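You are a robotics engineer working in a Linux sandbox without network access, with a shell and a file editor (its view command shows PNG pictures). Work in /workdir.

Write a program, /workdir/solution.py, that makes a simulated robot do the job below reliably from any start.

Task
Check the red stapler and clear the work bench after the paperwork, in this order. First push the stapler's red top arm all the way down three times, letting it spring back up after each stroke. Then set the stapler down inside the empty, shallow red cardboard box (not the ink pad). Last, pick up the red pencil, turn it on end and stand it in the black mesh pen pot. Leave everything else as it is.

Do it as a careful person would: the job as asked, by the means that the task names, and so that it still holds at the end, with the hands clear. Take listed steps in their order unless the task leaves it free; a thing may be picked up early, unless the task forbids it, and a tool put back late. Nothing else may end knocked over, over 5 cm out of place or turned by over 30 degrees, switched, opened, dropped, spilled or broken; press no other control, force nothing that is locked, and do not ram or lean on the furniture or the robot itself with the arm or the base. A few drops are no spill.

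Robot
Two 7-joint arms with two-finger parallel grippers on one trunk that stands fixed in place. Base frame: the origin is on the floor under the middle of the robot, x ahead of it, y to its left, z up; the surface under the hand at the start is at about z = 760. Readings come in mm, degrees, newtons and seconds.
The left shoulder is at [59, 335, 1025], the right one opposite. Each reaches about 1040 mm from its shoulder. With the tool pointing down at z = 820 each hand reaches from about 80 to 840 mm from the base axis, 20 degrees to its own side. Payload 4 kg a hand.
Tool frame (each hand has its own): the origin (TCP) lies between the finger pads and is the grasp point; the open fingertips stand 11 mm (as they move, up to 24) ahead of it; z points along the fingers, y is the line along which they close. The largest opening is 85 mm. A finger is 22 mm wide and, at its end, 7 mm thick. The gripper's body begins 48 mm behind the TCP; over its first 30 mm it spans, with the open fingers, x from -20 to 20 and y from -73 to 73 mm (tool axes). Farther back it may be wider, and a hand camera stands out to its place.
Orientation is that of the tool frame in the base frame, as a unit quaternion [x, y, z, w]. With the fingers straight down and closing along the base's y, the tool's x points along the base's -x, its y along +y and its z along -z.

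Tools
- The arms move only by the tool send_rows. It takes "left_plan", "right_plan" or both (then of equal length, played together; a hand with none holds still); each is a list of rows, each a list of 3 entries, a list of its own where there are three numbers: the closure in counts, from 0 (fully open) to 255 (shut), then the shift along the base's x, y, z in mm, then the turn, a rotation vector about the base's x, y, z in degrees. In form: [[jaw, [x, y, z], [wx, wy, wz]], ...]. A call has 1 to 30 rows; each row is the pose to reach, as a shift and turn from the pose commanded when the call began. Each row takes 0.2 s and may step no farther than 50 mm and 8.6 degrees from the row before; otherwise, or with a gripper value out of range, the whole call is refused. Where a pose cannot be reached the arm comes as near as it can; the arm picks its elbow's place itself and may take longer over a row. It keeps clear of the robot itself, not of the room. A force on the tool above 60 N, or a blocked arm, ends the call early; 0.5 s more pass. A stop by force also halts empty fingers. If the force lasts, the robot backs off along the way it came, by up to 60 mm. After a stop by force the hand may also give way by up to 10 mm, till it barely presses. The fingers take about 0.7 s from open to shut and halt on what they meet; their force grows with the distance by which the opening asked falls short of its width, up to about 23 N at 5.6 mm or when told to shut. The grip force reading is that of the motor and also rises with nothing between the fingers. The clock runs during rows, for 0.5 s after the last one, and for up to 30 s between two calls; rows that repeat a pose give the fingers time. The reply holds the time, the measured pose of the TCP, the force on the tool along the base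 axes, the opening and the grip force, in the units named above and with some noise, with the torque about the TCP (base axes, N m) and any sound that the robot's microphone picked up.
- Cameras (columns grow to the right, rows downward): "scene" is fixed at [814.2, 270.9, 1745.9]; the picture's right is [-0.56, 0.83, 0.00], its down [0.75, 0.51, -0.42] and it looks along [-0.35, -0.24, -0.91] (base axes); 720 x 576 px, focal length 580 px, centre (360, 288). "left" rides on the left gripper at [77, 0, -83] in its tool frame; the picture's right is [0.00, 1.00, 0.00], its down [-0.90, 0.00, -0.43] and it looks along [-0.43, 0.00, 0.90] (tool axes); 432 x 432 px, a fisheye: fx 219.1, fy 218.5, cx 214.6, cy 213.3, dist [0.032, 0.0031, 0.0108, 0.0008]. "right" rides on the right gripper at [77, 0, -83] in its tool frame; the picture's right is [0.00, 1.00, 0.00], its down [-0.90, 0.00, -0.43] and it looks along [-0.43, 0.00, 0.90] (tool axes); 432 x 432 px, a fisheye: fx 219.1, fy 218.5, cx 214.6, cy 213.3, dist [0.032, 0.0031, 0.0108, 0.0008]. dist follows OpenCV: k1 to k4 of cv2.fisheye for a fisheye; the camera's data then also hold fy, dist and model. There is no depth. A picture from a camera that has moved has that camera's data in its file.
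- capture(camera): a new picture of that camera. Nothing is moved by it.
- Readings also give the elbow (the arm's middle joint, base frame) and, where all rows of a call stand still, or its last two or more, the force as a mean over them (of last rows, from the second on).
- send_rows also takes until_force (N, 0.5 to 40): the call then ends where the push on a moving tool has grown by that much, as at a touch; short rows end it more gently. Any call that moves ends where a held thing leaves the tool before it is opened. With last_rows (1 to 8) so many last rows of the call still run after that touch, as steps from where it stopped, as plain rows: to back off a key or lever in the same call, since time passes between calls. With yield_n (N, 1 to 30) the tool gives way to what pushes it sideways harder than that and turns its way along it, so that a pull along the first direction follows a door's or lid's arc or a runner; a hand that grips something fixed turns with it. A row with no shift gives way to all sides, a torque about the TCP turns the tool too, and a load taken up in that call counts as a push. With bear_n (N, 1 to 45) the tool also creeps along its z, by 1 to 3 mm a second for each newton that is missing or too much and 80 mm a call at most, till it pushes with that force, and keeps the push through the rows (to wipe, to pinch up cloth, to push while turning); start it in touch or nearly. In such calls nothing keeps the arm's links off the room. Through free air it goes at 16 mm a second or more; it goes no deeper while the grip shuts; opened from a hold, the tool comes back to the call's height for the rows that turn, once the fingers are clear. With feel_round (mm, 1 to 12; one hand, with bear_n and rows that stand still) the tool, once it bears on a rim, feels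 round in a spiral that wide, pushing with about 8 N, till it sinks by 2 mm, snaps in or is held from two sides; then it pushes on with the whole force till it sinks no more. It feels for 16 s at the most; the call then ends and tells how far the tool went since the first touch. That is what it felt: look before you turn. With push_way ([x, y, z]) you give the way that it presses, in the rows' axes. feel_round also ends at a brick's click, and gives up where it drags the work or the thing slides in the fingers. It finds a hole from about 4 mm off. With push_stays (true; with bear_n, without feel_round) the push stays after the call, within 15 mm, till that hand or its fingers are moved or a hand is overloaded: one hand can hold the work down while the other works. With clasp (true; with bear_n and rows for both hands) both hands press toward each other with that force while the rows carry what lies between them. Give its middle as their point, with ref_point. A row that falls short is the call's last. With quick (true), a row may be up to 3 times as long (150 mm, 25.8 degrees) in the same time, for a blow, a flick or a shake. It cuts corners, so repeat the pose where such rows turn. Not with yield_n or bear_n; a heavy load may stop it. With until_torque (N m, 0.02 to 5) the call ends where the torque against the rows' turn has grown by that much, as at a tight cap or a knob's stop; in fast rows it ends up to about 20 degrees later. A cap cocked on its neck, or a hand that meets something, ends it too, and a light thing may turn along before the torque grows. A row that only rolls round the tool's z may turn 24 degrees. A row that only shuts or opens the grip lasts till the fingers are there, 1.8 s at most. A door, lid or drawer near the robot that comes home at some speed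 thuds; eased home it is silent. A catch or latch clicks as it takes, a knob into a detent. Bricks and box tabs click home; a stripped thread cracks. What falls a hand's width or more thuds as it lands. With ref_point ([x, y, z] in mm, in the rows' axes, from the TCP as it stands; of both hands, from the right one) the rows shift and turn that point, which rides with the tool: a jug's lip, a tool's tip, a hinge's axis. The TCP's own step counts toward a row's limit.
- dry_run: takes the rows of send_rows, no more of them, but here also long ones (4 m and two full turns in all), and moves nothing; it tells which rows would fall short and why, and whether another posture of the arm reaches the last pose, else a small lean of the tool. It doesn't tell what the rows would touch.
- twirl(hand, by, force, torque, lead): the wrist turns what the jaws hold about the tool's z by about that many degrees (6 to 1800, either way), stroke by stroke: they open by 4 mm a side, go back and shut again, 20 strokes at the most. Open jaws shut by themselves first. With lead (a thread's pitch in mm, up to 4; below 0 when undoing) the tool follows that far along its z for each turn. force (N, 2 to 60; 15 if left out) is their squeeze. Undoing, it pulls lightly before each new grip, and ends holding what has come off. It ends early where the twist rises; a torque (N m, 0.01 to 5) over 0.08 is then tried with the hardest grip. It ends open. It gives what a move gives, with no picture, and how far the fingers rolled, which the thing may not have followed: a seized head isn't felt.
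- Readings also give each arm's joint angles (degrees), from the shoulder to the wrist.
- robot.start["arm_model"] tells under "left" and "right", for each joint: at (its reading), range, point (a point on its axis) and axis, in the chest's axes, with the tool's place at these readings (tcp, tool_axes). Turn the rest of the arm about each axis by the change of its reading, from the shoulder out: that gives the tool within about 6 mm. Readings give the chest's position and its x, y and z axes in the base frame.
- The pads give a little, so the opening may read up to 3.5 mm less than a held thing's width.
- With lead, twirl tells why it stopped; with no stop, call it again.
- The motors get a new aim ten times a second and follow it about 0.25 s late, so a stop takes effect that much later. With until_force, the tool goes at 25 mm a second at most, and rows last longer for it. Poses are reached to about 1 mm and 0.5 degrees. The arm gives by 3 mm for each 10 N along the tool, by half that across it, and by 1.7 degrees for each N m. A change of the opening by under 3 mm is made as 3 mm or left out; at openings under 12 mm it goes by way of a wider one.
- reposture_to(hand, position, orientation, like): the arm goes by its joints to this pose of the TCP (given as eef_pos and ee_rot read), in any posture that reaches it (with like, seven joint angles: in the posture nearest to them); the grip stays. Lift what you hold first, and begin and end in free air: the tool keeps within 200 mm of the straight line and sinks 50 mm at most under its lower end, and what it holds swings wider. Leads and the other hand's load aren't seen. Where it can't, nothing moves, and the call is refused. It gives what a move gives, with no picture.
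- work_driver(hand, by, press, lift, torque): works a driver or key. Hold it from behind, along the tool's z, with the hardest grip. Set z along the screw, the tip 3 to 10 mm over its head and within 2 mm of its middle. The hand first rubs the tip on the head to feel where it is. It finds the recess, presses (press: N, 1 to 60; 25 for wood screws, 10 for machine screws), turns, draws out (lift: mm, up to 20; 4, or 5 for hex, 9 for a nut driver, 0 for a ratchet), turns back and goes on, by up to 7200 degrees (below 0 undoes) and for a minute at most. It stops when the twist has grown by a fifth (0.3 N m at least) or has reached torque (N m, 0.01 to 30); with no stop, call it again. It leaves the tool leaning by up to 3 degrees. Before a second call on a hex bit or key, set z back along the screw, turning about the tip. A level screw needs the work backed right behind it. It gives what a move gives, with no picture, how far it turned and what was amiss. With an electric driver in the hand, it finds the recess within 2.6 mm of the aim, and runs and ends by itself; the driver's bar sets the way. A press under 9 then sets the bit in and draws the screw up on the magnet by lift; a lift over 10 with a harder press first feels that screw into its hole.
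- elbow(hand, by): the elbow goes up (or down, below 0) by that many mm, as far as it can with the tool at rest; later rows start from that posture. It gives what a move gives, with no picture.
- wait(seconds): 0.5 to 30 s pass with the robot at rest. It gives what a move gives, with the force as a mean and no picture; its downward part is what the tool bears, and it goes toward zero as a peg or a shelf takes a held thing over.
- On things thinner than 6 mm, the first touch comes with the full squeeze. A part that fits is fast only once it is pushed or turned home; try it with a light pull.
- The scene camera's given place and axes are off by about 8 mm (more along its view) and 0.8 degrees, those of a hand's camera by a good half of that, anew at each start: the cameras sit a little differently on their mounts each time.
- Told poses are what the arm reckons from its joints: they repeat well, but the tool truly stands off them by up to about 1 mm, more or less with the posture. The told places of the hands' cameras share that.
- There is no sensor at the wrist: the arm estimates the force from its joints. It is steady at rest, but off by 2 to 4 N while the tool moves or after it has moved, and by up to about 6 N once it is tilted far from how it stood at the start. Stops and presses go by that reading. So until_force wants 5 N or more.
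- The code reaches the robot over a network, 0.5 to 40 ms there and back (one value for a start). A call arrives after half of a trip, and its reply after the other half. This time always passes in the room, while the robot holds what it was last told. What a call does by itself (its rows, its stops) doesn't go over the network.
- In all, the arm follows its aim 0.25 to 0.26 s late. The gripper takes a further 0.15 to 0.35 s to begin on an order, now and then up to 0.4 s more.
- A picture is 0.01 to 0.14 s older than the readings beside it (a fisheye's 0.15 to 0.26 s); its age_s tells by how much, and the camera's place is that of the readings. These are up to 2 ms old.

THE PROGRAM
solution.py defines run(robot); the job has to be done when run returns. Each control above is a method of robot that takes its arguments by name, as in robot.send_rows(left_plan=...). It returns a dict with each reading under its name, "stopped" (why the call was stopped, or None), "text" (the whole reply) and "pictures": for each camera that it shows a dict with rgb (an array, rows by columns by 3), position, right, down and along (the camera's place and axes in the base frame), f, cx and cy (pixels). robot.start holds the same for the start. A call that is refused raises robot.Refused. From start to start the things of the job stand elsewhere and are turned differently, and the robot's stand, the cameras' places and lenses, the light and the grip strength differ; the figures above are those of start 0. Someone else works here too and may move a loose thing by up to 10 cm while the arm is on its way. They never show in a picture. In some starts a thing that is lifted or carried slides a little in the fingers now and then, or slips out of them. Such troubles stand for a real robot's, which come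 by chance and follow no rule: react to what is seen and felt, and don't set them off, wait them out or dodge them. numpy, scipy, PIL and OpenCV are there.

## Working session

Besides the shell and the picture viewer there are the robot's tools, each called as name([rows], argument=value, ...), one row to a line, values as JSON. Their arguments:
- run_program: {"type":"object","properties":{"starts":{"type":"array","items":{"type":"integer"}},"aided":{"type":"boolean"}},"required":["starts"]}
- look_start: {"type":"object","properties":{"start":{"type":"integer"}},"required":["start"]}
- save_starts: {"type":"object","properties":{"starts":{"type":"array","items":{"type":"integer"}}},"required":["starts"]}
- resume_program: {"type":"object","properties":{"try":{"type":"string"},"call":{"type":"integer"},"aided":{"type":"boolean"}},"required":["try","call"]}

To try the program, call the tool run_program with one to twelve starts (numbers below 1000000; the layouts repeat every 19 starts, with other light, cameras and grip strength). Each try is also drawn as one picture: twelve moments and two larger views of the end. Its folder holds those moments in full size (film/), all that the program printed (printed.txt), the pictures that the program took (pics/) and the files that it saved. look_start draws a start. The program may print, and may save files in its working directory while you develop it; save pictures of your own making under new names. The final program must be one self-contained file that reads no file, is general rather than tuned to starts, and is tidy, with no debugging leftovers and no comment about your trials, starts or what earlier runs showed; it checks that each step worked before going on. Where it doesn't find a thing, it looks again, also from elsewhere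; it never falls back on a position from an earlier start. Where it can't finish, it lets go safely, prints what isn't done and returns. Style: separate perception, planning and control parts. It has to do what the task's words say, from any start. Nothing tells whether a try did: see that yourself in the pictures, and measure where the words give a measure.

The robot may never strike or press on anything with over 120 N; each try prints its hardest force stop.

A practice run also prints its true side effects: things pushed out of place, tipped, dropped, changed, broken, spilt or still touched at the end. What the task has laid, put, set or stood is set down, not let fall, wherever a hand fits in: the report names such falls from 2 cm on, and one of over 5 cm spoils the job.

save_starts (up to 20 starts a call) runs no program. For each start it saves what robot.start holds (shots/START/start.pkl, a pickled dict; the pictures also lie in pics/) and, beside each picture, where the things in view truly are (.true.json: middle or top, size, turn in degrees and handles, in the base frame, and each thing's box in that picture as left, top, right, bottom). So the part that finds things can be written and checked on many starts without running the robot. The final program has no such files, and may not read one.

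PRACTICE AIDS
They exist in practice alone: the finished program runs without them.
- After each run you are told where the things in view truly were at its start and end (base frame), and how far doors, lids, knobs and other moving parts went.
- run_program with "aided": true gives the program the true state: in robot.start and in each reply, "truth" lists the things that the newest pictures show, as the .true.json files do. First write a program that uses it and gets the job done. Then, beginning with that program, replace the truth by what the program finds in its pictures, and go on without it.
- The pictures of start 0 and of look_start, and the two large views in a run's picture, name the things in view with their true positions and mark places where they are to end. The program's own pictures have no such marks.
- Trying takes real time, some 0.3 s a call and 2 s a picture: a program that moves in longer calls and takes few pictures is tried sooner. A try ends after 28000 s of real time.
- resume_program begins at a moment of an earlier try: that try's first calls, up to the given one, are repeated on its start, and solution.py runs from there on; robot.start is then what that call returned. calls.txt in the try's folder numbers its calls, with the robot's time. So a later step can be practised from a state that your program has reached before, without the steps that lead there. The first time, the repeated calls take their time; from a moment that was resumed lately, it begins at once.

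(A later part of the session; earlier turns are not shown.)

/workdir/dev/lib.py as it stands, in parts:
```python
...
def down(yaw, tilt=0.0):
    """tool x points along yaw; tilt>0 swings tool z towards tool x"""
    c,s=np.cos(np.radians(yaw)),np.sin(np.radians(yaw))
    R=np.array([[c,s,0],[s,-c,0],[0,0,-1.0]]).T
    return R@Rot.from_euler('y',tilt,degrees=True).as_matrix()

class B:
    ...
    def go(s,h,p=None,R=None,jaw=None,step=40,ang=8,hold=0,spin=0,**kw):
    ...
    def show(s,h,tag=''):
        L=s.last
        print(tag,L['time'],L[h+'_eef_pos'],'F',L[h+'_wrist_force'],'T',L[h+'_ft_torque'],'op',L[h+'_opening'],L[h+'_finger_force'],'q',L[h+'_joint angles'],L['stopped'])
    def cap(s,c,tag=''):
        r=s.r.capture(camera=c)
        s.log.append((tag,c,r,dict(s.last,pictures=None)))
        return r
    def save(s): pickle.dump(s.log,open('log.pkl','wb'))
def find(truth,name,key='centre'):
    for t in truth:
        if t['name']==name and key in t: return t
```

```bash
cd /workdir; ls -R runs/002_start0 | head -70; cut -c1-900 runs/002_start0/printed.txt | head -75; head -20 runs/002_start0/calls.txt
```

```text
runs/002_start0:
calls.txt
film
film.png
log.pkl
pics
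printed.txt
solution.py

runs/002_start0/film:
00_0s.png
01_5s.png
02_5s.png
03_11s.png
04_17s.png
05_17s.png
06_22s.png
07_22s.png
08_27s.png
09_32s.png
10_32s.png
11_33s.png

runs/002_start0/pics:
000_left.json
000_left.png
000_right.json
000_right.png
000_scene.json
000_scene.png
004_right.json
004_right.png
006_right.json
006_right.png
008_right.json
008_right.png
032_right.json
032_right.png
034_scene.json
034_scene.png
039_right.json
039_right.png
041_right.json
041_right.png
<class 'list'> 
DRY {'stopped': None, 'text': 'right hand would fall short: row 1, 2, 3 (row 1: joint 6, 7 at its end (1 is at the shoulder); short by 1.0 mm and 23.0 degrees; no clear posture reaches the last pose from here)', 'right hand would fall short': 'row 1, 2, 3 (row 1: joint 6, 7 at its end (1 is at the shoulder); short by 1.0 mm and 23.0 degrees; no clear posture reaches the last pose from here)', 'truth': [{'name': 'stapler arm', 'centre': [536.0, -260.0, 801.0], 'handles': [[572.0, -241.0, 816.0]], 'moves': 'turns', 'axis': [-0.46, 0.89, 0.0], 'pivot': [485.0, -286.0, 784.0], 'now': -0.0, 'shut_open': [0.0, 9.0]}, {'name': 'stapler', 'centre': [537.0, -259.0, 776.0], 'size': [150.0, 38.0, 32.0], 'yaw': -152.0, 'tilt': 0, 'foot_top_z': [760.0, 792.0]}, {'name': 'red box', 'top': [606.0, 310.0, 764.0], 'size': [106.0, 164.0], 'yaw': -45.0}, {'name': 'pencil', 'centre': [572.0, -4.0, 764.0], '
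DRY {'stopped': None, 'text': 'every row is in reach', 'every row is in reach': '', 'truth': [{'name': 'stapler arm', 'centre': [536.0, -260.0, 801.0], 'handles': [[572.0, -241.0, 816.0]], 'moves': 'turns', 'axis': [-0.46, 0.89, 0.0], 'pivot': [485.0, -286.0, 784.0], 'now': -0.0, 'shut_open': [0.0, 9.0]}, {'name': 'stapler', 'centre': [537.0, -259.0, 776.0], 'size': [150.0, 38.0, 32.0], 'yaw': -152.0, 'tilt': 0, 'foot_top_z': [760.0, 792.0]}, {'name': 'red box', 'top': [606.0, 310.0, 764.0], 'size': [106.0, 164.0], 'yaw': -45.0}, {'name': 'pencil', 'centre': [572.0, -4.0, 764.0], 'size': [172.0, 8.0, 8.0], 'yaw': 126.0, 'tilt': 0, 'foot_top_z': [760.0, 768.0]}, {'name': 'pen pot', 'top': [820.0, 150.0, 764.0], 'size': [55.0, 55.0], 'yaw': -90.0}, {'name': 'red card box', 'centre': [606.0, 310.0, 773.0], 'size': [112.0, 170.0, 26.0], 'yaw': -45.0, 'tilt': 0, 'foot_top_z': [760.0, 786.0]},
time: 1.5
left_eef_pos: [506.3, 197.7, 1048.1]
left_ee_rot: [0.0, 1.0, -0.001, 0.001]
left_wrist_force: [-0.5, 0.3, -0.8]
left_ft_torque: [-0.08, -0.09, -0.01]
left_opening: 85.1
left_finger_force: 0.0
left_joint angles: [-15.4, 30.9, -54.4, 77.6, 24.8, 83.7, 142.4]
left_elbow: [261.9, 394.0, 1389.1]
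right_eef_pos: [537.3, -259.3, 930.2]
right_ee_rot: [-0.243, 0.97, 0.001, -0.001]
right_wrist_force: [-1.1, 1.0, 1.3]
right_ft_torque: [-0.09, -0.07, -0.05]
right_opening: 85.1
right_finger_force: 0.0
right_joint angles: [-22.4, 40.3, -53.2, 87.8, 33.5, 69.1, 171.6]
right_elbow: [305.0, -440.1, 1349.1]
right joints allow a turn about the tool's z of: [360.0, -30.0]
chest position: [0.1, -0.1, 1024.8]
chest axes: [[1.0, -0.0001, 0.0], [0.0001, 1.0, 0.0], [0.0, 0.0, 1.0]] dict_keys(['stopped', 'text', 'time', 'left_eef_pos', 'left_ee_rot', 'left_wrist_force', 'left_ft_torque', 'left_opening', 'left_finger_force', 'left_joint angles', 'left_elbow', 'right_eef_pos', 'right_ee_rot', 'right_wrist_force', 'right_ft_torque', 'right_opening', 'right_finger_force', 'right_joint angles', 'right_elbow', "right joints allow a turn about the tool's z of", 'chest position', 'chest axes', 'truth', 'pictures']) dict_keys([])
taken dict_keys(['stopped', 'text', 'taken', 'truth', 'pictures'])
 2.5 [537.3, -258.3, 860.2] F [-1.5, 1.3, 0.9] T [-0.24, -0.13, 0.01] op 85.1 0.0 q [-22.1, 46.8, -52.8, 93.2, 41.1, 61.5, 165.3] None
 4.2 [571.6, -241.1, 859.6] F [-1.9, 2.0, 0.3] T [-0.37, -0.15, -0.13] op 0.0 18.0 q [-17.8, 50.0, -51.5, 85.5, 41.6, 64.9, 166.2] None
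846 5.4 [572.3, -240.9, 846.2] F [-2.2, 0.5, 0.8] T [-0.12, -0.32, 0.14] op 0.0 18.4 q [-17.5, 51.1, -50.8, 86.1, 42.5, 63.4, 165.6] None
844 6.5 [572.5, -240.8, 844.3] F [-1.8, 0.8, 1.0] T [-0.09, -0.17, 0.16] op 0.0 18.7 q [-17.4, 51.2, -50.7, 86.3, 42.6, 63.2, 165.5] None
842 7.7 [572.5, -240.9, 842.7] F [-1.6, 1.2, 1.6] T [-0.11, -0.22, 0.06] op 0.0 18.5 q [-17.4, 51.4, -50.6, 86.3, 42.7, 63.0, 165.4] None
840 8.8 [572.5, -240.8, 842.7] F [-2.3, 1.1, 4.3] T [-0.13, -0.18, 0.06] op 0.0 13.0 q [-17.3, 51.4, -50.5, 86.3, 42.7, 63.1, 165.4] None
838 9.9 [572.5, -240.9, 842.6] F [-1.9, 1.4, 7.5] T [-0.15, -0.15, 0.05] op 0.0 13.1 q [-17.4, 51.3, -50.5, 86.4, 42.8, 62.9, 165.3] None
836 11.0 [572.7, -240.7, 842.1] F [-2.9, 1.1, 10.8] T [-0.19, -0.13, 0.05] op 0.0 13.0 q [-17.3, 51.4, -50.5, 86.4, 42.9, 62.9, 165.3] None
834 12.2 [572.8, -240.6, 841.1] F [-2.5, 1.3, 13.3] T [-0.24, -0.07, 0.05] op 0.0 12.6 q [-17.2, 51.5, -50.4, 86.4, 42.9, 62.7, 165.2] None
832 13.3 [573.3, -240.4, 840.1] F [-2.8, 1.7, 14.9] T [-0.37, -0.11, -0.02] op 0.0 13.4 q [-17.2, 51.6, -50.3, 86.4, 43.0, 62.7, 165.1] None
830 14.4 [573.5, -240.2, 838.9] F [-3.0, 1.4, 16.3] T [-0.36, -0.02, -0.06] op 0.0 13.5 q [-17.1, 51.7, -50.2, 86.3, 43.1, 62.6, 165.1] None
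828 15.6 [573.8, -239.9, 838.2] F [-2.4, 1.9, 18.5] T [-0.32, -0.02, -0.02] op 0.0 13.1 q [-17.1, 51.7, -50.2, 86.5, 43.2, 62.4, 165.0] None
826 16.7 [574.0, -239.8, 837.3] F [-2.3, 2.0, 19.7] T [-0.4, 0.05, -0.01] op 0.0 13.2 q [-17.0, 51.8, -50.1, 86.4, 43.3, 62.3, 165.0] None
824 17.8 [574.6, -239.6, 836.2] F [-3.1, 1.9, 21.5] T [-0.37, -0.02, -0.01] op 0.0 13.3 q [-17.0, 52.0, -50.1, 86.4, 43.4, 62.2, 164.9] None
822 18.9 [574.7, -239.5, 835.4] F [-2.4, 2.1, 23.1] T [-0.22, -0.04, -0.03] op 0.0 13.0 q [-17.0, 52.0, -50.0, 86.5, 43.5, 62.0, 164.8] None
820 20.1 [574.8, -239.7, 834.2] F [-2.3, 2.3, 24.8] T [-0.36, 0.05, -0.01] op 0.0 13.0 q [-16.9, 52.1, -49.9, 86.5, 43.6, 61.9, 164.8] None
818 21.2 [575.3, -239.4, 833.2] F [-2.3, 2.6, 26.8] T [-0.37, 0.16, -0.05] op 0.0 12.8 q [-16.8, 52.2, -49.9, 86.5, 43.6, 61.8, 164.8] None
816 22.3 [575.4, -239.1, 832.5] F [-1.1, 1.4, 28.6] T [-0.26, 0.14, -0.02] op 0.0 12.6 q [-16.8, 52.2, -49.8, 86.7, 43.8, 61.5, 164.6] None
814 23.4 [575.6, -239.1, 831.3] F [-1.3, 1.2, 29.9] T [-0.26, 0.16, -0.01] op 0.0 12.5 q [-16.7, 52.3, -49.7, 86.7, 43.9, 61.4, 164.5] None
812 24.6 [575.8, -238.8, 830.3] F [-1.6, 1.1, 31.2] T [-0.47, 0.14, 0.01] op 0.0 12.7 q [-16.6, 52.4, -49.6, 86.7, 44.0, 61.3, 164.5] None
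810 25.7 [576.1, -238.9, 829.0] F [-2.2, 1.4, 33.2] T [-0.37, 0.24, 0.02] op 0.0 12.9 q [-16.5, 52.5, -49.5, 86.7, 44.1, 61.3, 164.4] None
{'name': 'stapler arm', 'centre': [537.0, -259.0, 792.0], 'handles': [[576.0, -239.0, 801.0]], 'moves': 'turns', 'axis': [-0.46, 0.89, 0.0], 'pivot': [485.0, -286.0, 784.0], 'now': 8.5, 'shut_open': [0.0, 9.0]}
 26.7 [571.4, -240.9, 870.0] F [0.2, 0.0, -0.5] T [0.25, 0.07, -0.06] op 0.0 18.0 q [-18.0, 49.2, -52.0, 84.9, 40.9, 66.0, 166.7] None
{'name': 'stapler arm', 'centre': [536.0, -260.0, 801.0], 'handles': [[572.0, -241.0, 816.0]], 'moves': 'turns', 'axis': [-0.46, 0.89, 0.0], 'pivot': [485.0, -286.0, 784.0], 'now': -0.0, 'shut_open': [0.0, 9.0]}
 31.1 [558.3, -247.4, 899.1] F [-0.8, -0.3, 0.1] T [0.13, -0.05, 0.09] op 85.1 0.1 q [-21.8, 86.3, -117.4, 85.8, 88.0, 117.4, 175.3] None
 31.9 [559.0, -249.6, 896.0] F [-0.6, -0.8, 1.0] T [0.18, -0.02, 0.03] op 85.1 0.1 q [-22.2, 86.7, -117.3, 85.7, 87.9, 117.1, 175.3] None
 33.0 [544.3, -223.2, 996.0] F [-1.1, 1.0, -0.7] T [0.02, -0.05, -0.16] op 85.1 0.1 q [-16.1, 63.2, -100.5, 82.3, 75.5, 112.5, 172.2] None
1 0.1 s dry_run
2 0.1 s dry_run
3 1.5 s send_rows
4 1.5 s capture
5 2.5 s send_rows
6 2.5 s capture
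7 4.2 s send_rows
8 4.3 s capture
9 5.4 s send_rows
10 6.5 s send_rows
11 7.7 s send_rows
12 8.8 s send_rows
13 9.9 s send_rows
14 11.0 s send_rows
15 12.2 s send_rows
16 13.3 s send_rows
17 14.4 s send_rows
18 15.6 s send_rows
19 16.7 s send_rows
20 17.8 s send_rows
```

View /workdir/runs/002_start0/film.png

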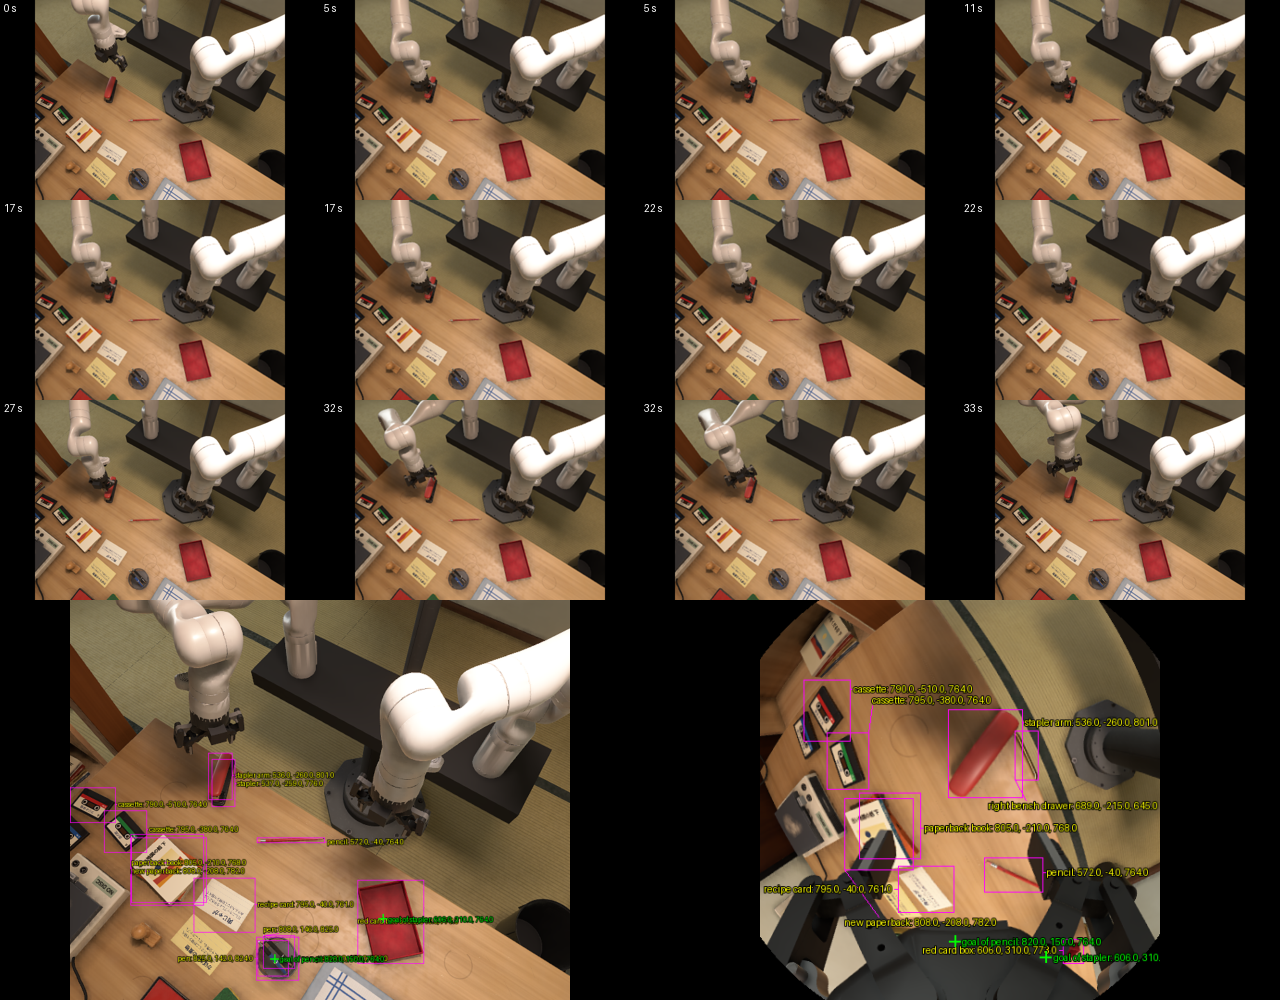

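```bash
cd /workdir; cat > dev/mont.py <<'E'
import sys,cv2,numpy as np
out=sys.argv[1]; sc=float(sys.argv[2]); nc=int(sys.argv[3]); fs=sys.argv[4:]
ims=[cv2.imread(f) for f in fs]
H=int(432*sc); ims=[cv2.resize(i,(int(i.shape[1]*H/i.shape[0]),H),interpolation=cv2.INTER_CUBIC) for i in ims]
for i,f in zip(ims,fs): cv2.putText(i,f.split('/')[-1],(5,16),0,0.55,(0,255,0),1)
Wd=max(i.shape[1] for i in ims); ims=[np.pad(i,((0,0),(0,Wd-i.shape[1]),(0,0))) for i in ims]
while len(ims)%nc: ims.append(ims[0]*0)
cv2.imwrite(out,np.vstack([np.hstack(ims[i:i+nc]) for i in range(0,len(ims),nc)]))
E
python3 dev/mont.py dev/m.png 1.4 3 runs/002_start0/pics/{004,006,008,032,039,041}_right.png
```

```text
(no output)
```

View /workdir/dev/m.png

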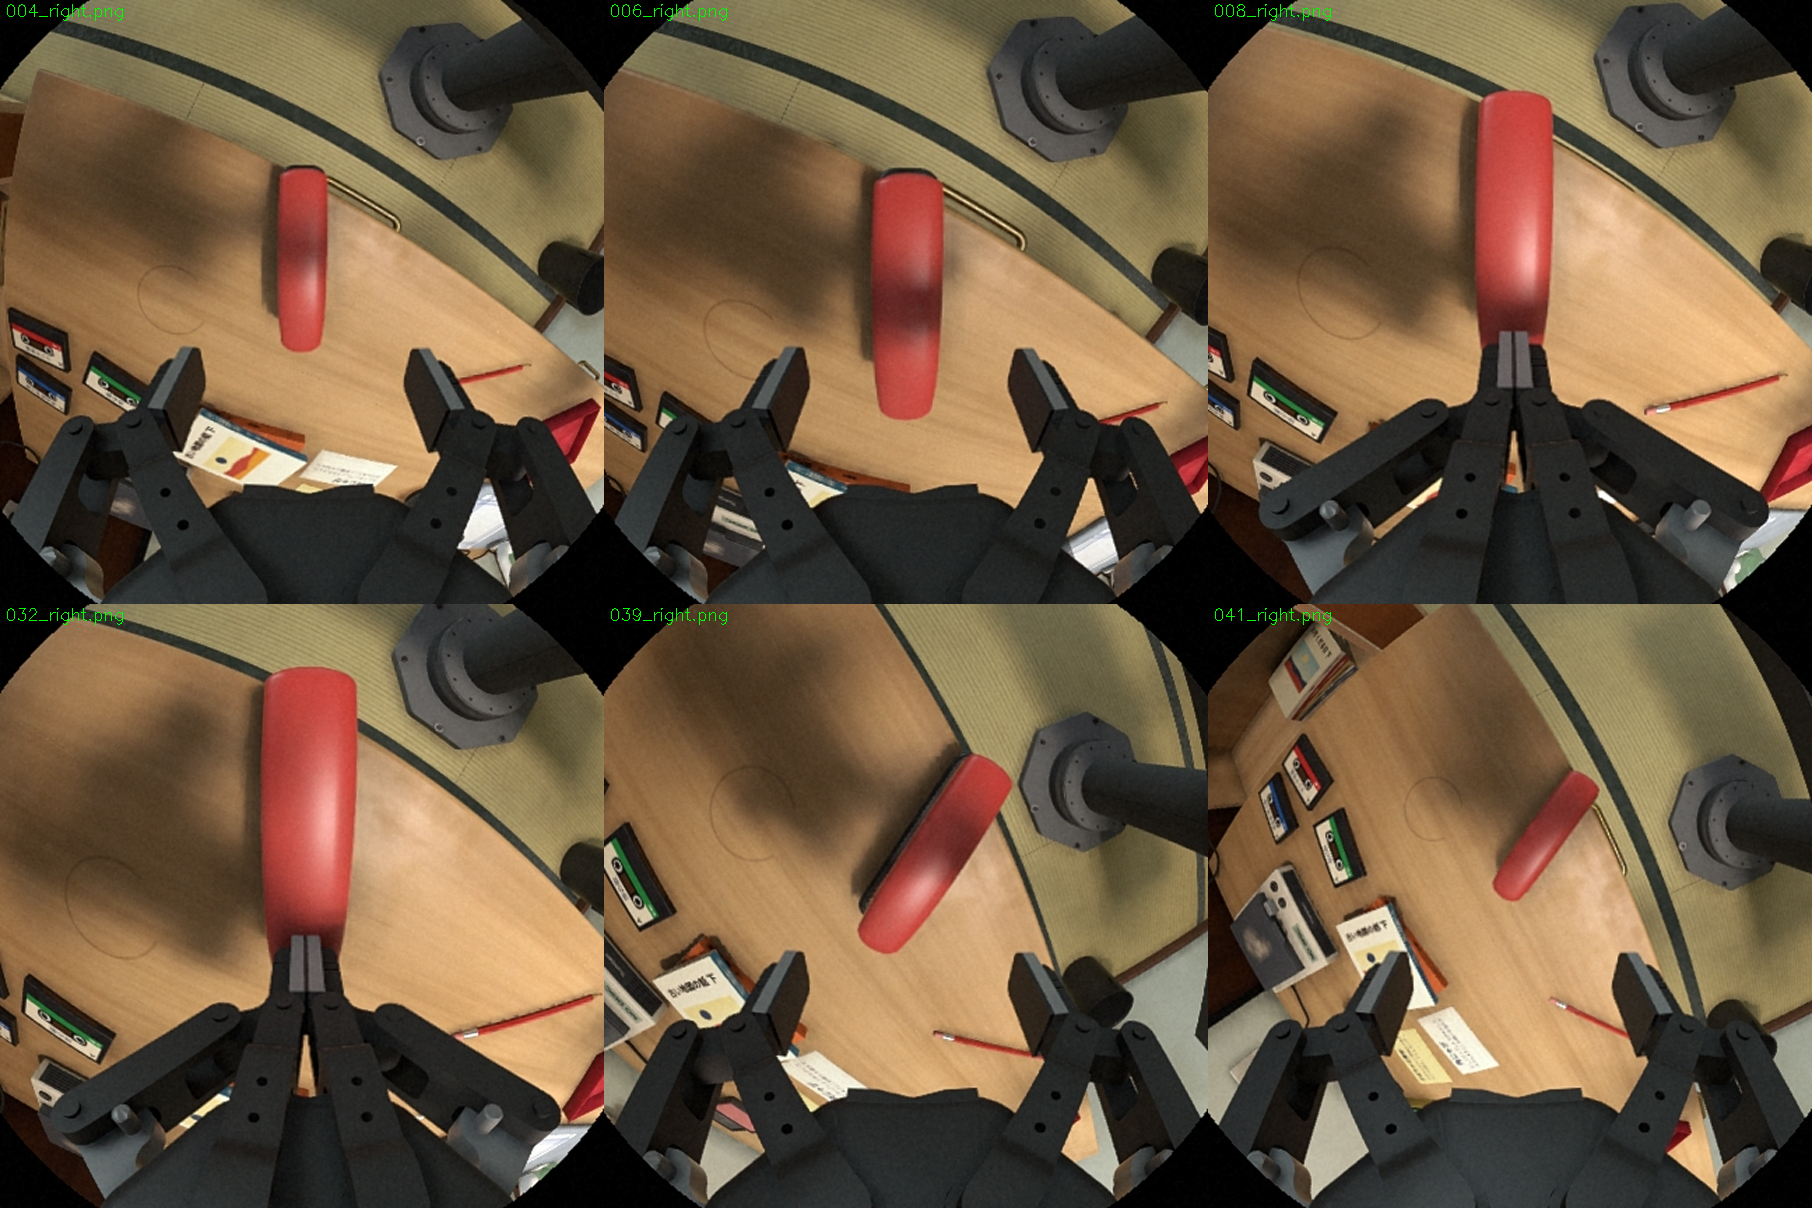

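```bash
cd /workdir; cat > dev/e2.py <<'E'
def run(robot):
    b=B(robot); T=robot.start['truth']
    st=find(T,'stapler'); arm=find(T,'stapler arm')
    c=np.array(st['centre']); yaw=st['yaw']; h='right'
    hd=np.array(arm['handles'][0])
    # left hand looks at right hand
    b.go('left',[520,130,1060],down(90)); b.show('left')
    b.go('left',[520,60,1020],down(90,-55)); b.show('left'); b.cap('left','hand_side')
    b.go('right',None,down(90)); b.show('right');b.cap('left','hand_front')
    b.go('right',None,down(0),jaw=230,hold=4); b.show('right');b.cap('left','hand_side2')
    b.go('right',None,down(-90),hold=0); b.show('right');b.cap('left','hand_back')
    b.go('right',None,down(0),jaw=0); b.go('right',None,down(90))
    b.go('left',[520,200,1060],down(90)); b.go('left',[400,400,1080],down(90)); b.show('left')
    # stapler side views
    d=np.array([np.cos(np.radians(yaw+90)),np.sin(np.radians(yaw+90)),0]); a=np.array([np.cos(np.radians(yaw)),np.sin(np.radians(yaw)),0])
    b.go(h,c+[0,0,150],down(yaw-90)); b.show(h); b.cap(h,'st')
    b.go(h,c-d*50+[0,0,70],down(yaw-90,-15)); b.show(h); b.cap(h,'st')
    b.go(h,c-d*70+[0,0,30],down(yaw-90,-25)); b.show(h); b.cap(h,'st')
    b.go(h,c-d*70+[0,0,130],down(yaw-90,0)); 
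    b.go(h,c+[0,0,130],down(yaw-180,0)); b.show(h); b.cap(h,'st')
    b.go(h,c-a*100+[0,0,60],down(yaw-180,-15)); b.show(h); b.cap(h,'st')
    b.go(h,c+[0,0,130],down(yaw-180,0));
    b.go(h,c+[0,0,130],down(yaw+90,0)); b.show(h); b.cap(h,'st')
    b.go(h,c+d*70+[0,0,40],down(yaw+90,-20)); b.show(h); b.cap(h,'st')
    b.go(h,c+d*70+[0,0,130],down(yaw+90,0))
    b.go(h,c+[0,0,130],down(yaw-180,0));b.go(h,c+[0,0,130],down(yaw-90,0)); b.go(h,c+[0,0,130],down(yaw,0)); b.show(h); b.cap(h,'st')
    hd=hd-a*8
    b.go(h,[hd[0],hd[1],860],jaw=255,hold=5); b.show(h)
    b.go(h,[hd[0],hd[1],830],until_force=5); b.show(h,'touch'); print(b.last['text'][:200])
    b.go(h,[hd[0],hd[1],860]); b.show(h,'up')
    for z in np.arange(838,795,-3):
        b.go(h,[hd[0],hd[1],z],hold=2); b.show(h,str(z))
        ex=[k for k in b.last if not k.startswith(('left','right','chest')) and k not in('text','truth','time','stopped','pictures')]
        if ex: print({k:b.last[k] for k in ex})
        if b.last['stopped'] or b.last[h+'_wrist_force'][2]>48: break
    r=b.cap(h,'pressed'); print(find(r['truth'],'stapler arm'))
    b.go(h,[hd[0],hd[1],870]); b.show(h)
    b.go(h,[c[0],c[1],870],jaw=60,hold=3); b.show(h)
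    b.go(h,[c[0],c[1],790]); b.show(h); b.cap(h,'pregrasp')
    b.go(h,jaw=255,hold=5); b.show(h); b.cap(h,'grasp')
    b.go(h,[c[0]+30,c[1],830],hold=3); b.show(h); r=b.cap(h,'lift'); print(find(r['truth'],'stapler'),find(r['truth'],'stapler arm'))
    b.go(h,[c[0]+30,c[1],780],until_force=6); b.show(h,'down')
    b.go(h,jaw=60,hold=4); b.show(h)
    b.go(h,[c[0]+30,c[1],900]); b.show(h)
    b.save()
E
cat dev/lib.py dev/e2.py > solution.py
```

```text
(no output)
```

run_program(starts=[0], aided=true)

```text
start 0: the program ran to its end; ended at 82 s after 63 calls; force stops 0; side effects: none; picture: runs/003_start0/film.png
truly, at the start (base frame, mm): stapler arm middle [536.0, -260.0, 801.0], turned to -0.0 degrees (shut 0.0, open 9.0); stapler middle [537.0, -259.0, 776.0], turned -152.0 degrees; red box top [606.0, 310.0, 764.0], turned -45.0 degrees; pencil middle [572.0, -4.0, 764.0], turned 126.0 degrees; pen pot top [820.0, 150.0, 764.0], turned -90.0 degrees; red card box middle [606.0, 310.0, 773.0], turned -45.0 degrees; pen middle [808.0, 146.0, 825.0], turned -100.0 degrees; new paperback middle [808.0, -208.0, 782.0], turned -97.0 degrees; pen middle [825.0, 142.0, 824.0], turned -104.0 degrees; paperback book middle [805.0, -210.0, 768.0], turned -84.0 degrees; pen pot middle [820.0, 150.0, 809.0], turned -90.0 degrees; recipe card middle [795.0, -40.0, 761.0], turned -86.0 degrees; right bench drawer middle [689.0, -215.0, 645.0], slid to 0.0 (shut 0.0, open 320.0); cassette middle [795.0, -380.0, 764.0], turned -100.0 degrees
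truly, at the end (base frame, mm): stapler arm middle [567.0, -259.0, 801.0], turned to -0.0 degrees (shut 0.0, open 9.0); stapler middle [568.0, -259.0, 776.0], turned -152.0 degrees; red box top [606.0, 310.0, 764.0], turned -45.0 degrees; pencil middle [572.0, -4.0, 764.0], turned 126.0 degrees; pen pot top [820.0, 150.0, 764.0], turned -90.0 degrees; new paperback middle [808.0, -208.0, 782.0], turned -97.0 degrees; paperback book middle [805.0, -210.0, 768.0], turned -84.0 degrees; right bench drawer middle [689.0, -215.0, 645.0], slid to 0.0 (shut 0.0, open 320.0); cassette middle [795.0, -380.0, 764.0], turned -100.0 degrees; red card box middle [606.0, 310.0, 773.0], turned -45.0 degrees; recipe card middle [795.0, -40.0, 761.0], turned -86.0 degrees; cassette middle [790.0, -510.0, 764.0], turned -82.0 degrees; disc player play key middle [925.0, -365.0, 801.0], slid to -0.0 (shut 0.0, open 2.0); disc player skip key middle [925.0, -394.0, 801.0], slid to -0.0 (shut 0.0, open 2.0); disc player open catch middle [950.0, -370.0, 807.0], slid to -0.0 (shut 0.0, open 6.0); rubber stamp middle [950.0, -140.0, 799.0], turned -90.0 degrees
truly, parts that move: stapler arm turns from 0 (shut) to 9 (open) degrees: -0 at the start, -0 to 9 on the way, -0 at the end; right bench drawer slides from 0 (shut) to 320 (open) mm: 0 at the start, 0 to 0 on the way, 0 at the end; disc player play key slides from 0 (shut) to 2 (open) mm: -0 at the start, -0 to -0 on the way, -0 at the end; disc player skip key slides from 0 (shut) to 2 (open) mm: -0 at the start, -0 to -0 on the way, -0 at the end; disc player open catch slides from 0 (shut) to 6 (open) mm: -0 at the start, -0 to -0 on the way, -0 at the end
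] F [-3.0, -0.4, 32.4] T [-0.49, 0.01, 0.1] op 0.0 12.7 q [-16.0, 53.0, -49.1, 85.4, 43.8, 61.4, 165.1] None
808 65.1 [582.8, -236.0, 826.7] F [-4.5, -1.1, 34.9] T [-0.36, 0.0, 0.03] op 0.0 12.9 q [-15.8, 53.1, -49.0, 85.2, 43.8, 61.4, 165.0] None
{'heard': 'thud'}
805 66.2 [582.8, -236.0, 826.6] F [-5.9, -1.3, 40.4] T [-0.37, 0.08, 0.04] op 0.0 13.0 q [-15.7, 53.2, -48.9, 85.2, 43.9, 61.5, 165.0] None
802 67.4 [582.9, -235.9, 826.6] F [-7.3, -1.8, 45.5] T [-0.42, 0.16, 0.03] op 0.0 13.3 q [-15.6, 53.2, -48.9, 85.1, 43.9, 61.6, 165.0] None
799 68.5 [583.0, -235.9, 826.5] F [-8.8, -2.1, 49.7] T [-0.32, 0.25, 0.0] op 0.0 12.8 q [-15.6, 53.2, -48.8, 85.0, 43.9, 61.7, 165.0] None
{'name': 'stapler arm', 'centre': [538.0, -259.0, 792.0], 'handles': [[576.0, -239.0, 800.0]], 'moves': 'turns', 'axis': [-0.46, 0.89, 0.0], 'pivot': [485.0, -286.0, 784.0], 'now': 9.0, 'shut_open': [0.0, 9.0]}
 69.5 [578.8, -237.5, 869.4] F [0.4, 0.5, 0.7] T [-0.18, 0.18, -0.24] op 0.0 18.9 q [-17.2, 49.7, -51.4, 83.4, 40.6, 66.3, 167.3] None
 71.0 [536.7, -260.0, 869.3] F [0.1, 0.4, 0.1] T [0.25, 0.21, 0.07] op 65.2 0.0 q [-22.4, 45.6, -52.8, 93.1, 40.2, 62.0, 166.2] None
 71.9 [536.3, -258.8, 789.3] F [-0.1, 0.9, 0.7] T [-0.13, 0.07, -0.11] op 65.2 0.1 q [-19.4, 52.1, -47.1, 97.1, 46.7, 52.5, 161.2] None
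 74.4 [536.4, -259.5, 790.3] F [-1.4, 0.8, 2.6] T [-0.23, 0.06, -0.18] op 34.7 22.8 q [-19.5, 51.9, -47.1, 97.3, 46.8, 52.4, 161.0] None
 76.0 [566.7, -259.5, 829.9] F [-0.7, 0.3, -1.2] T [0.01, -0.11, -0.28] op 34.7 22.0 q [-19.5, 51.3, -49.6, 89.1, 43.3, 60.3, 166.3] None
{'name': 'stapler', 'centre': [567.0, -259.0, 815.0], 'size': [150.0, 38.0, 32.0], 'yaw': -152.0, 'tilt': 0, 'foot_top_z': [799.0, 832.0]} {'name': 'stapler arm', 'centre': [566.0, -260.0, 841.0], 'handles': [[603.0, -240.0, 855.0]], 'moves': 'turns', 'axis': [-0.47, 0.88, 0.0], 'pivot': [515.0, -286.0, 824.0], 'now': -0.0, 'shut_open': [0.0, 9.0]}
down 78.5 [567.3, -259.1, 790.5] F [-1.8, -0.4, -0.4] T [0.17, -0.31, 0.01] op 34.7 22.1 q [-18.3, 54.5, -47.0, 90.6, 46.2, 55.8, 164.3] stopped in row 2 (right hand): the force on the tool changed by as much as was asked; the commanded pose now lies on the row's line, as far along as the tool got
 80.5 [567.3, -259.1, 790.4] F [-1.7, -0.2, 1.5] T [0.11, -0.23, -0.02] op 65.2 0.2 q [-18.3, 54.6, -47.0, 90.6, 46.2, 55.9, 164.3] None
 81.7 [566.7, -259.1, 900.6] F [-1.1, -1.0, -1.2] T [0.05, -0.13, -0.11] op 65.2 0.0 q [-20.9, 46.1, -53.3, 84.4, 38.4, 68.7, 170.0] None
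```

```bash
cd /workdir; cut -c1-260 runs/003_start0/printed.txt | head -36; python3 dev/mont.py dev/m.png 1.15 4 $(ls runs/003_start0/pics/*.png | grep -v /000_)
```

```text
 2.7 [514.8, 147.4, 1055.8] F [-0.3, 1.9, 1.9] T [-0.36, 0.09, 0.11] op 85.1 0.1 q [-10.2, 64.0, -112.3, 71.4, 70.1, 117.3, 175.3] None
 4.6 [515.1, 77.2, 1016.0] F [-0.7, 4.1, 0.4] T [-0.37, 0.01, -0.04] op 85.1 0.1 q [-29.2, 95.9, -129.6, 98.1, 71.7, 77.8, 174.9] None
 7.6 [510.4, -186.9, 1038.0] F [-1.5, 0.5, -0.5] T [-0.15, -0.14, -0.17] op 85.1 0.0 q [2.9, 25.1, -22.9, 77.9, 9.6, 79.1, 64.4] None
 11.3 [510.2, -187.7, 1038.1] F [-1.0, 1.6, -0.1] T [-0.28, -0.1, -0.17] op 9.2 0.1 q [14.9, 23.2, -3.8, 78.6, 1.5, 78.3, -18.4] None
 14.3 [510.1, -187.3, 1038.1] F [-1.1, -0.1, -0.6] T [0.02, 0.0, 0.09] op 9.2 0.1 q [27.0, 23.0, 14.7, 79.2, -6.0, 78.4, -102.1] None
 23.4 [452.1, 297.5, 1059.2] F [-0.3, -1.2, -1.1] T [0.14, -0.1, -0.04] op 85.1 0.1 q [-37.1, 68.8, -128.2, 90.8, 61.1, 117.4, 175.3] None
 24.8 [537.2, -258.3, 926.2] F [0.4, 1.6, 1.5] T [-0.24, 0.14, -0.16] op 85.1 0.1 q [-8.4, 32.7, -26.5, 88.9, 15.7, 62.3, 96.1] None
 25.9 [513.7, -214.9, 846.2] F [-1.5, 0.3, -0.3] T [0.07, -0.11, -0.09] op 85.1 0.1 q [13.1, 35.7, -15.8, 101.2, 32.8, 48.5, 69.1] None
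 26.9 [504.2, -197.9, 806.4] F [0.4, 1.5, 0.6] T [0.03, 0.21, -0.1] op 85.1 0.2 q [27.6, 41.1, -7.5, 103.9, 43.0, 46.5, 51.2] None
 31.2 [537.4, -258.5, 906.1] F [-1.5, 1.0, -0.1] T [-0.11, -0.07, 0.07] op 85.1 0.0 q [6.2, 31.3, -3.4, 91.4, 2.1, 57.4, 17.7] None
 32.7 [625.7, -212.1, 835.9] F [-0.5, -0.7, 0.1] T [0.03, -0.12, -0.04] op 85.1 0.1 q [13.4, 58.7, -0.6, 51.4, 4.2, 84.4, 13.2] None
 37.2 [536.5, -259.4, 906.0] F [-2.4, 1.0, 0.9] T [-0.09, -0.35, 0.01] op 85.1 0.0 q [20.6, 31.6, 19.1, 92.2, -11.9, 58.2, -60.0] None
 38.4 [570.2, -320.5, 816.6] F [0.2, -0.3, 0.7] T [-0.07, 0.08, -0.02] op 85.1 0.1 q [-3.2, 49.1, 10.1, 79.1, -25.2, 67.4, -38.3] None
 48.4 [537.3, -259.2, 906.3] F [-0.5, 2.1, 0.5] T [-0.33, -0.02, -0.06] op 85.1 0.0 q [-21.9, 41.6, -51.5, 90.2, 34.6, 65.3, 170.8] None
 50.4 [579.2, -237.1, 860.1] F [-1.0, 0.4, 0.1] T [-0.07, -0.22, -0.06] op 0.0 18.8 q [-17.0, 50.6, -51.1, 83.8, 41.3, 65.4, 166.8] None
touch 52.0 [579.0, -236.6, 842.6] F [-1.1, -0.1, 2.2] T [0.1, -0.05, -0.02] op 0.0 18.7 q [-16.6, 51.9, -50.2, 84.8, 42.4, 63.5, 166.0] stopped in row 1 (right hand): the force on the tool changed by as much as was asked; the commanded pose now lies on the row
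time: 52.0
left_eef_pos: [452.3, 296.8, 1059.4]
left_ee_rot: [0.543, 0.837, -0.052, 0.041]
left_wrist_force: [-0.5, 0.9, -1.0]
left_ft_torque: [-0.12, -0.09, -0.03]
left_opening: 85.1
left_finger_forc
up 52.7 [578.9, -237.8, 859.7] F [-0.2, 2.3, 0.7] T [-0.31, 0.17, -0.07] op 0.0 19.2 q [-17.1, 50.5, -51.1, 84.0, 41.3, 65.3, 166.8] None
838 53.8 [579.4, -237.9, 842.3] F [-3.4, 0.3, 10.9] T [-0.31, 0.12, 0.09] op 0.0 13.1 q [-16.6, 51.9, -50.1, 84.8, 42.5, 63.5, 166.1] None
835 54.9 [579.5, -237.5, 840.9] F [-3.5, -0.2, 13.3] T [-0.33, 0.17, 0.05] op 0.0 13.2 q [-16.5, 52.0, -50.0, 84.8, 42.6, 63.3, 166.0] None
832 56.1 [580.3, -237.4, 839.0] F [-4.2, -0.3, 15.9] T [-0.33, 0.03, 0.03] op 0.0 12.8 q [-16.4, 52.2, -49.8, 84.8, 42.7, 63.1, 165.9] None
829 57.2 [580.6, -237.2, 837.7] F [-3.7, 0.3, 19.0] T [-0.34, 0.12, 0.01] op 0.0 13.6 q [-16.4, 52.3, -49.8, 84.9, 42.9, 62.9, 165.8] None
826 58.3 [580.9, -237.0, 835.9] F [-4.0, -0.5, 21.8] T [-0.35, 0.15, 0.06] op 0.0 13.1 q [-16.3, 52.5, -49.6, 84.9, 43.0, 62.7, 165.7] None
823 59.5 [581.4, -236.8, 834.3] F [-3.2, -0.2, 23.7] T [-0.26, 0.17, 0.1] op 0.0 13.8 q [-16.2, 52.5, -49.5, 85.0, 43.1, 62.4, 165.6] None
820 60.6 [581.8, -236.5, 832.7] F [-1.8, -0.1, 25.9] T [-0.17, 0.17, 0.08] op 0.0 12.9 q [-16.2, 52.6, -49.4, 85.2, 43.4, 62.0, 165.4] None
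817 61.7 [582.2, -236.4, 831.4] F [-2.5, -0.2, 27.7] T [-0.34, 0.09, 0.11] op 0.0 13.6 q [-16.1, 52.7, -49.3, 85.2, 43.5, 61.9, 165.3] None
814 62.8 [582.3, -236.2, 829.8] F [-3.5, -0.8, 29.9] T [-0.52, 0.03, 0.1] op 0.0 13.0 q [-16.0, 52.9, -49.2, 85.2, 43.6, 61.8, 165.2] None
811 64.0 [582.8, -236.3, 828.1] F [-3.0, -0.4, 32.4] T [-0.49, 0.01, 0.1] op 0.0 12.7 q [-16.0, 53.0, -49.1, 85.4, 43.8, 61.4, 165.1] None
808 65.1 [582.8, -236.0, 826.7] F [-4.5, -1.1, 34.9] T [-0.36, 0.0, 0.03] op 0.0 12.9 q [-15.8, 53.1, -49.0, 85.2, 43.8, 61.4, 165.0] None
{'heard': 'thud'}
```

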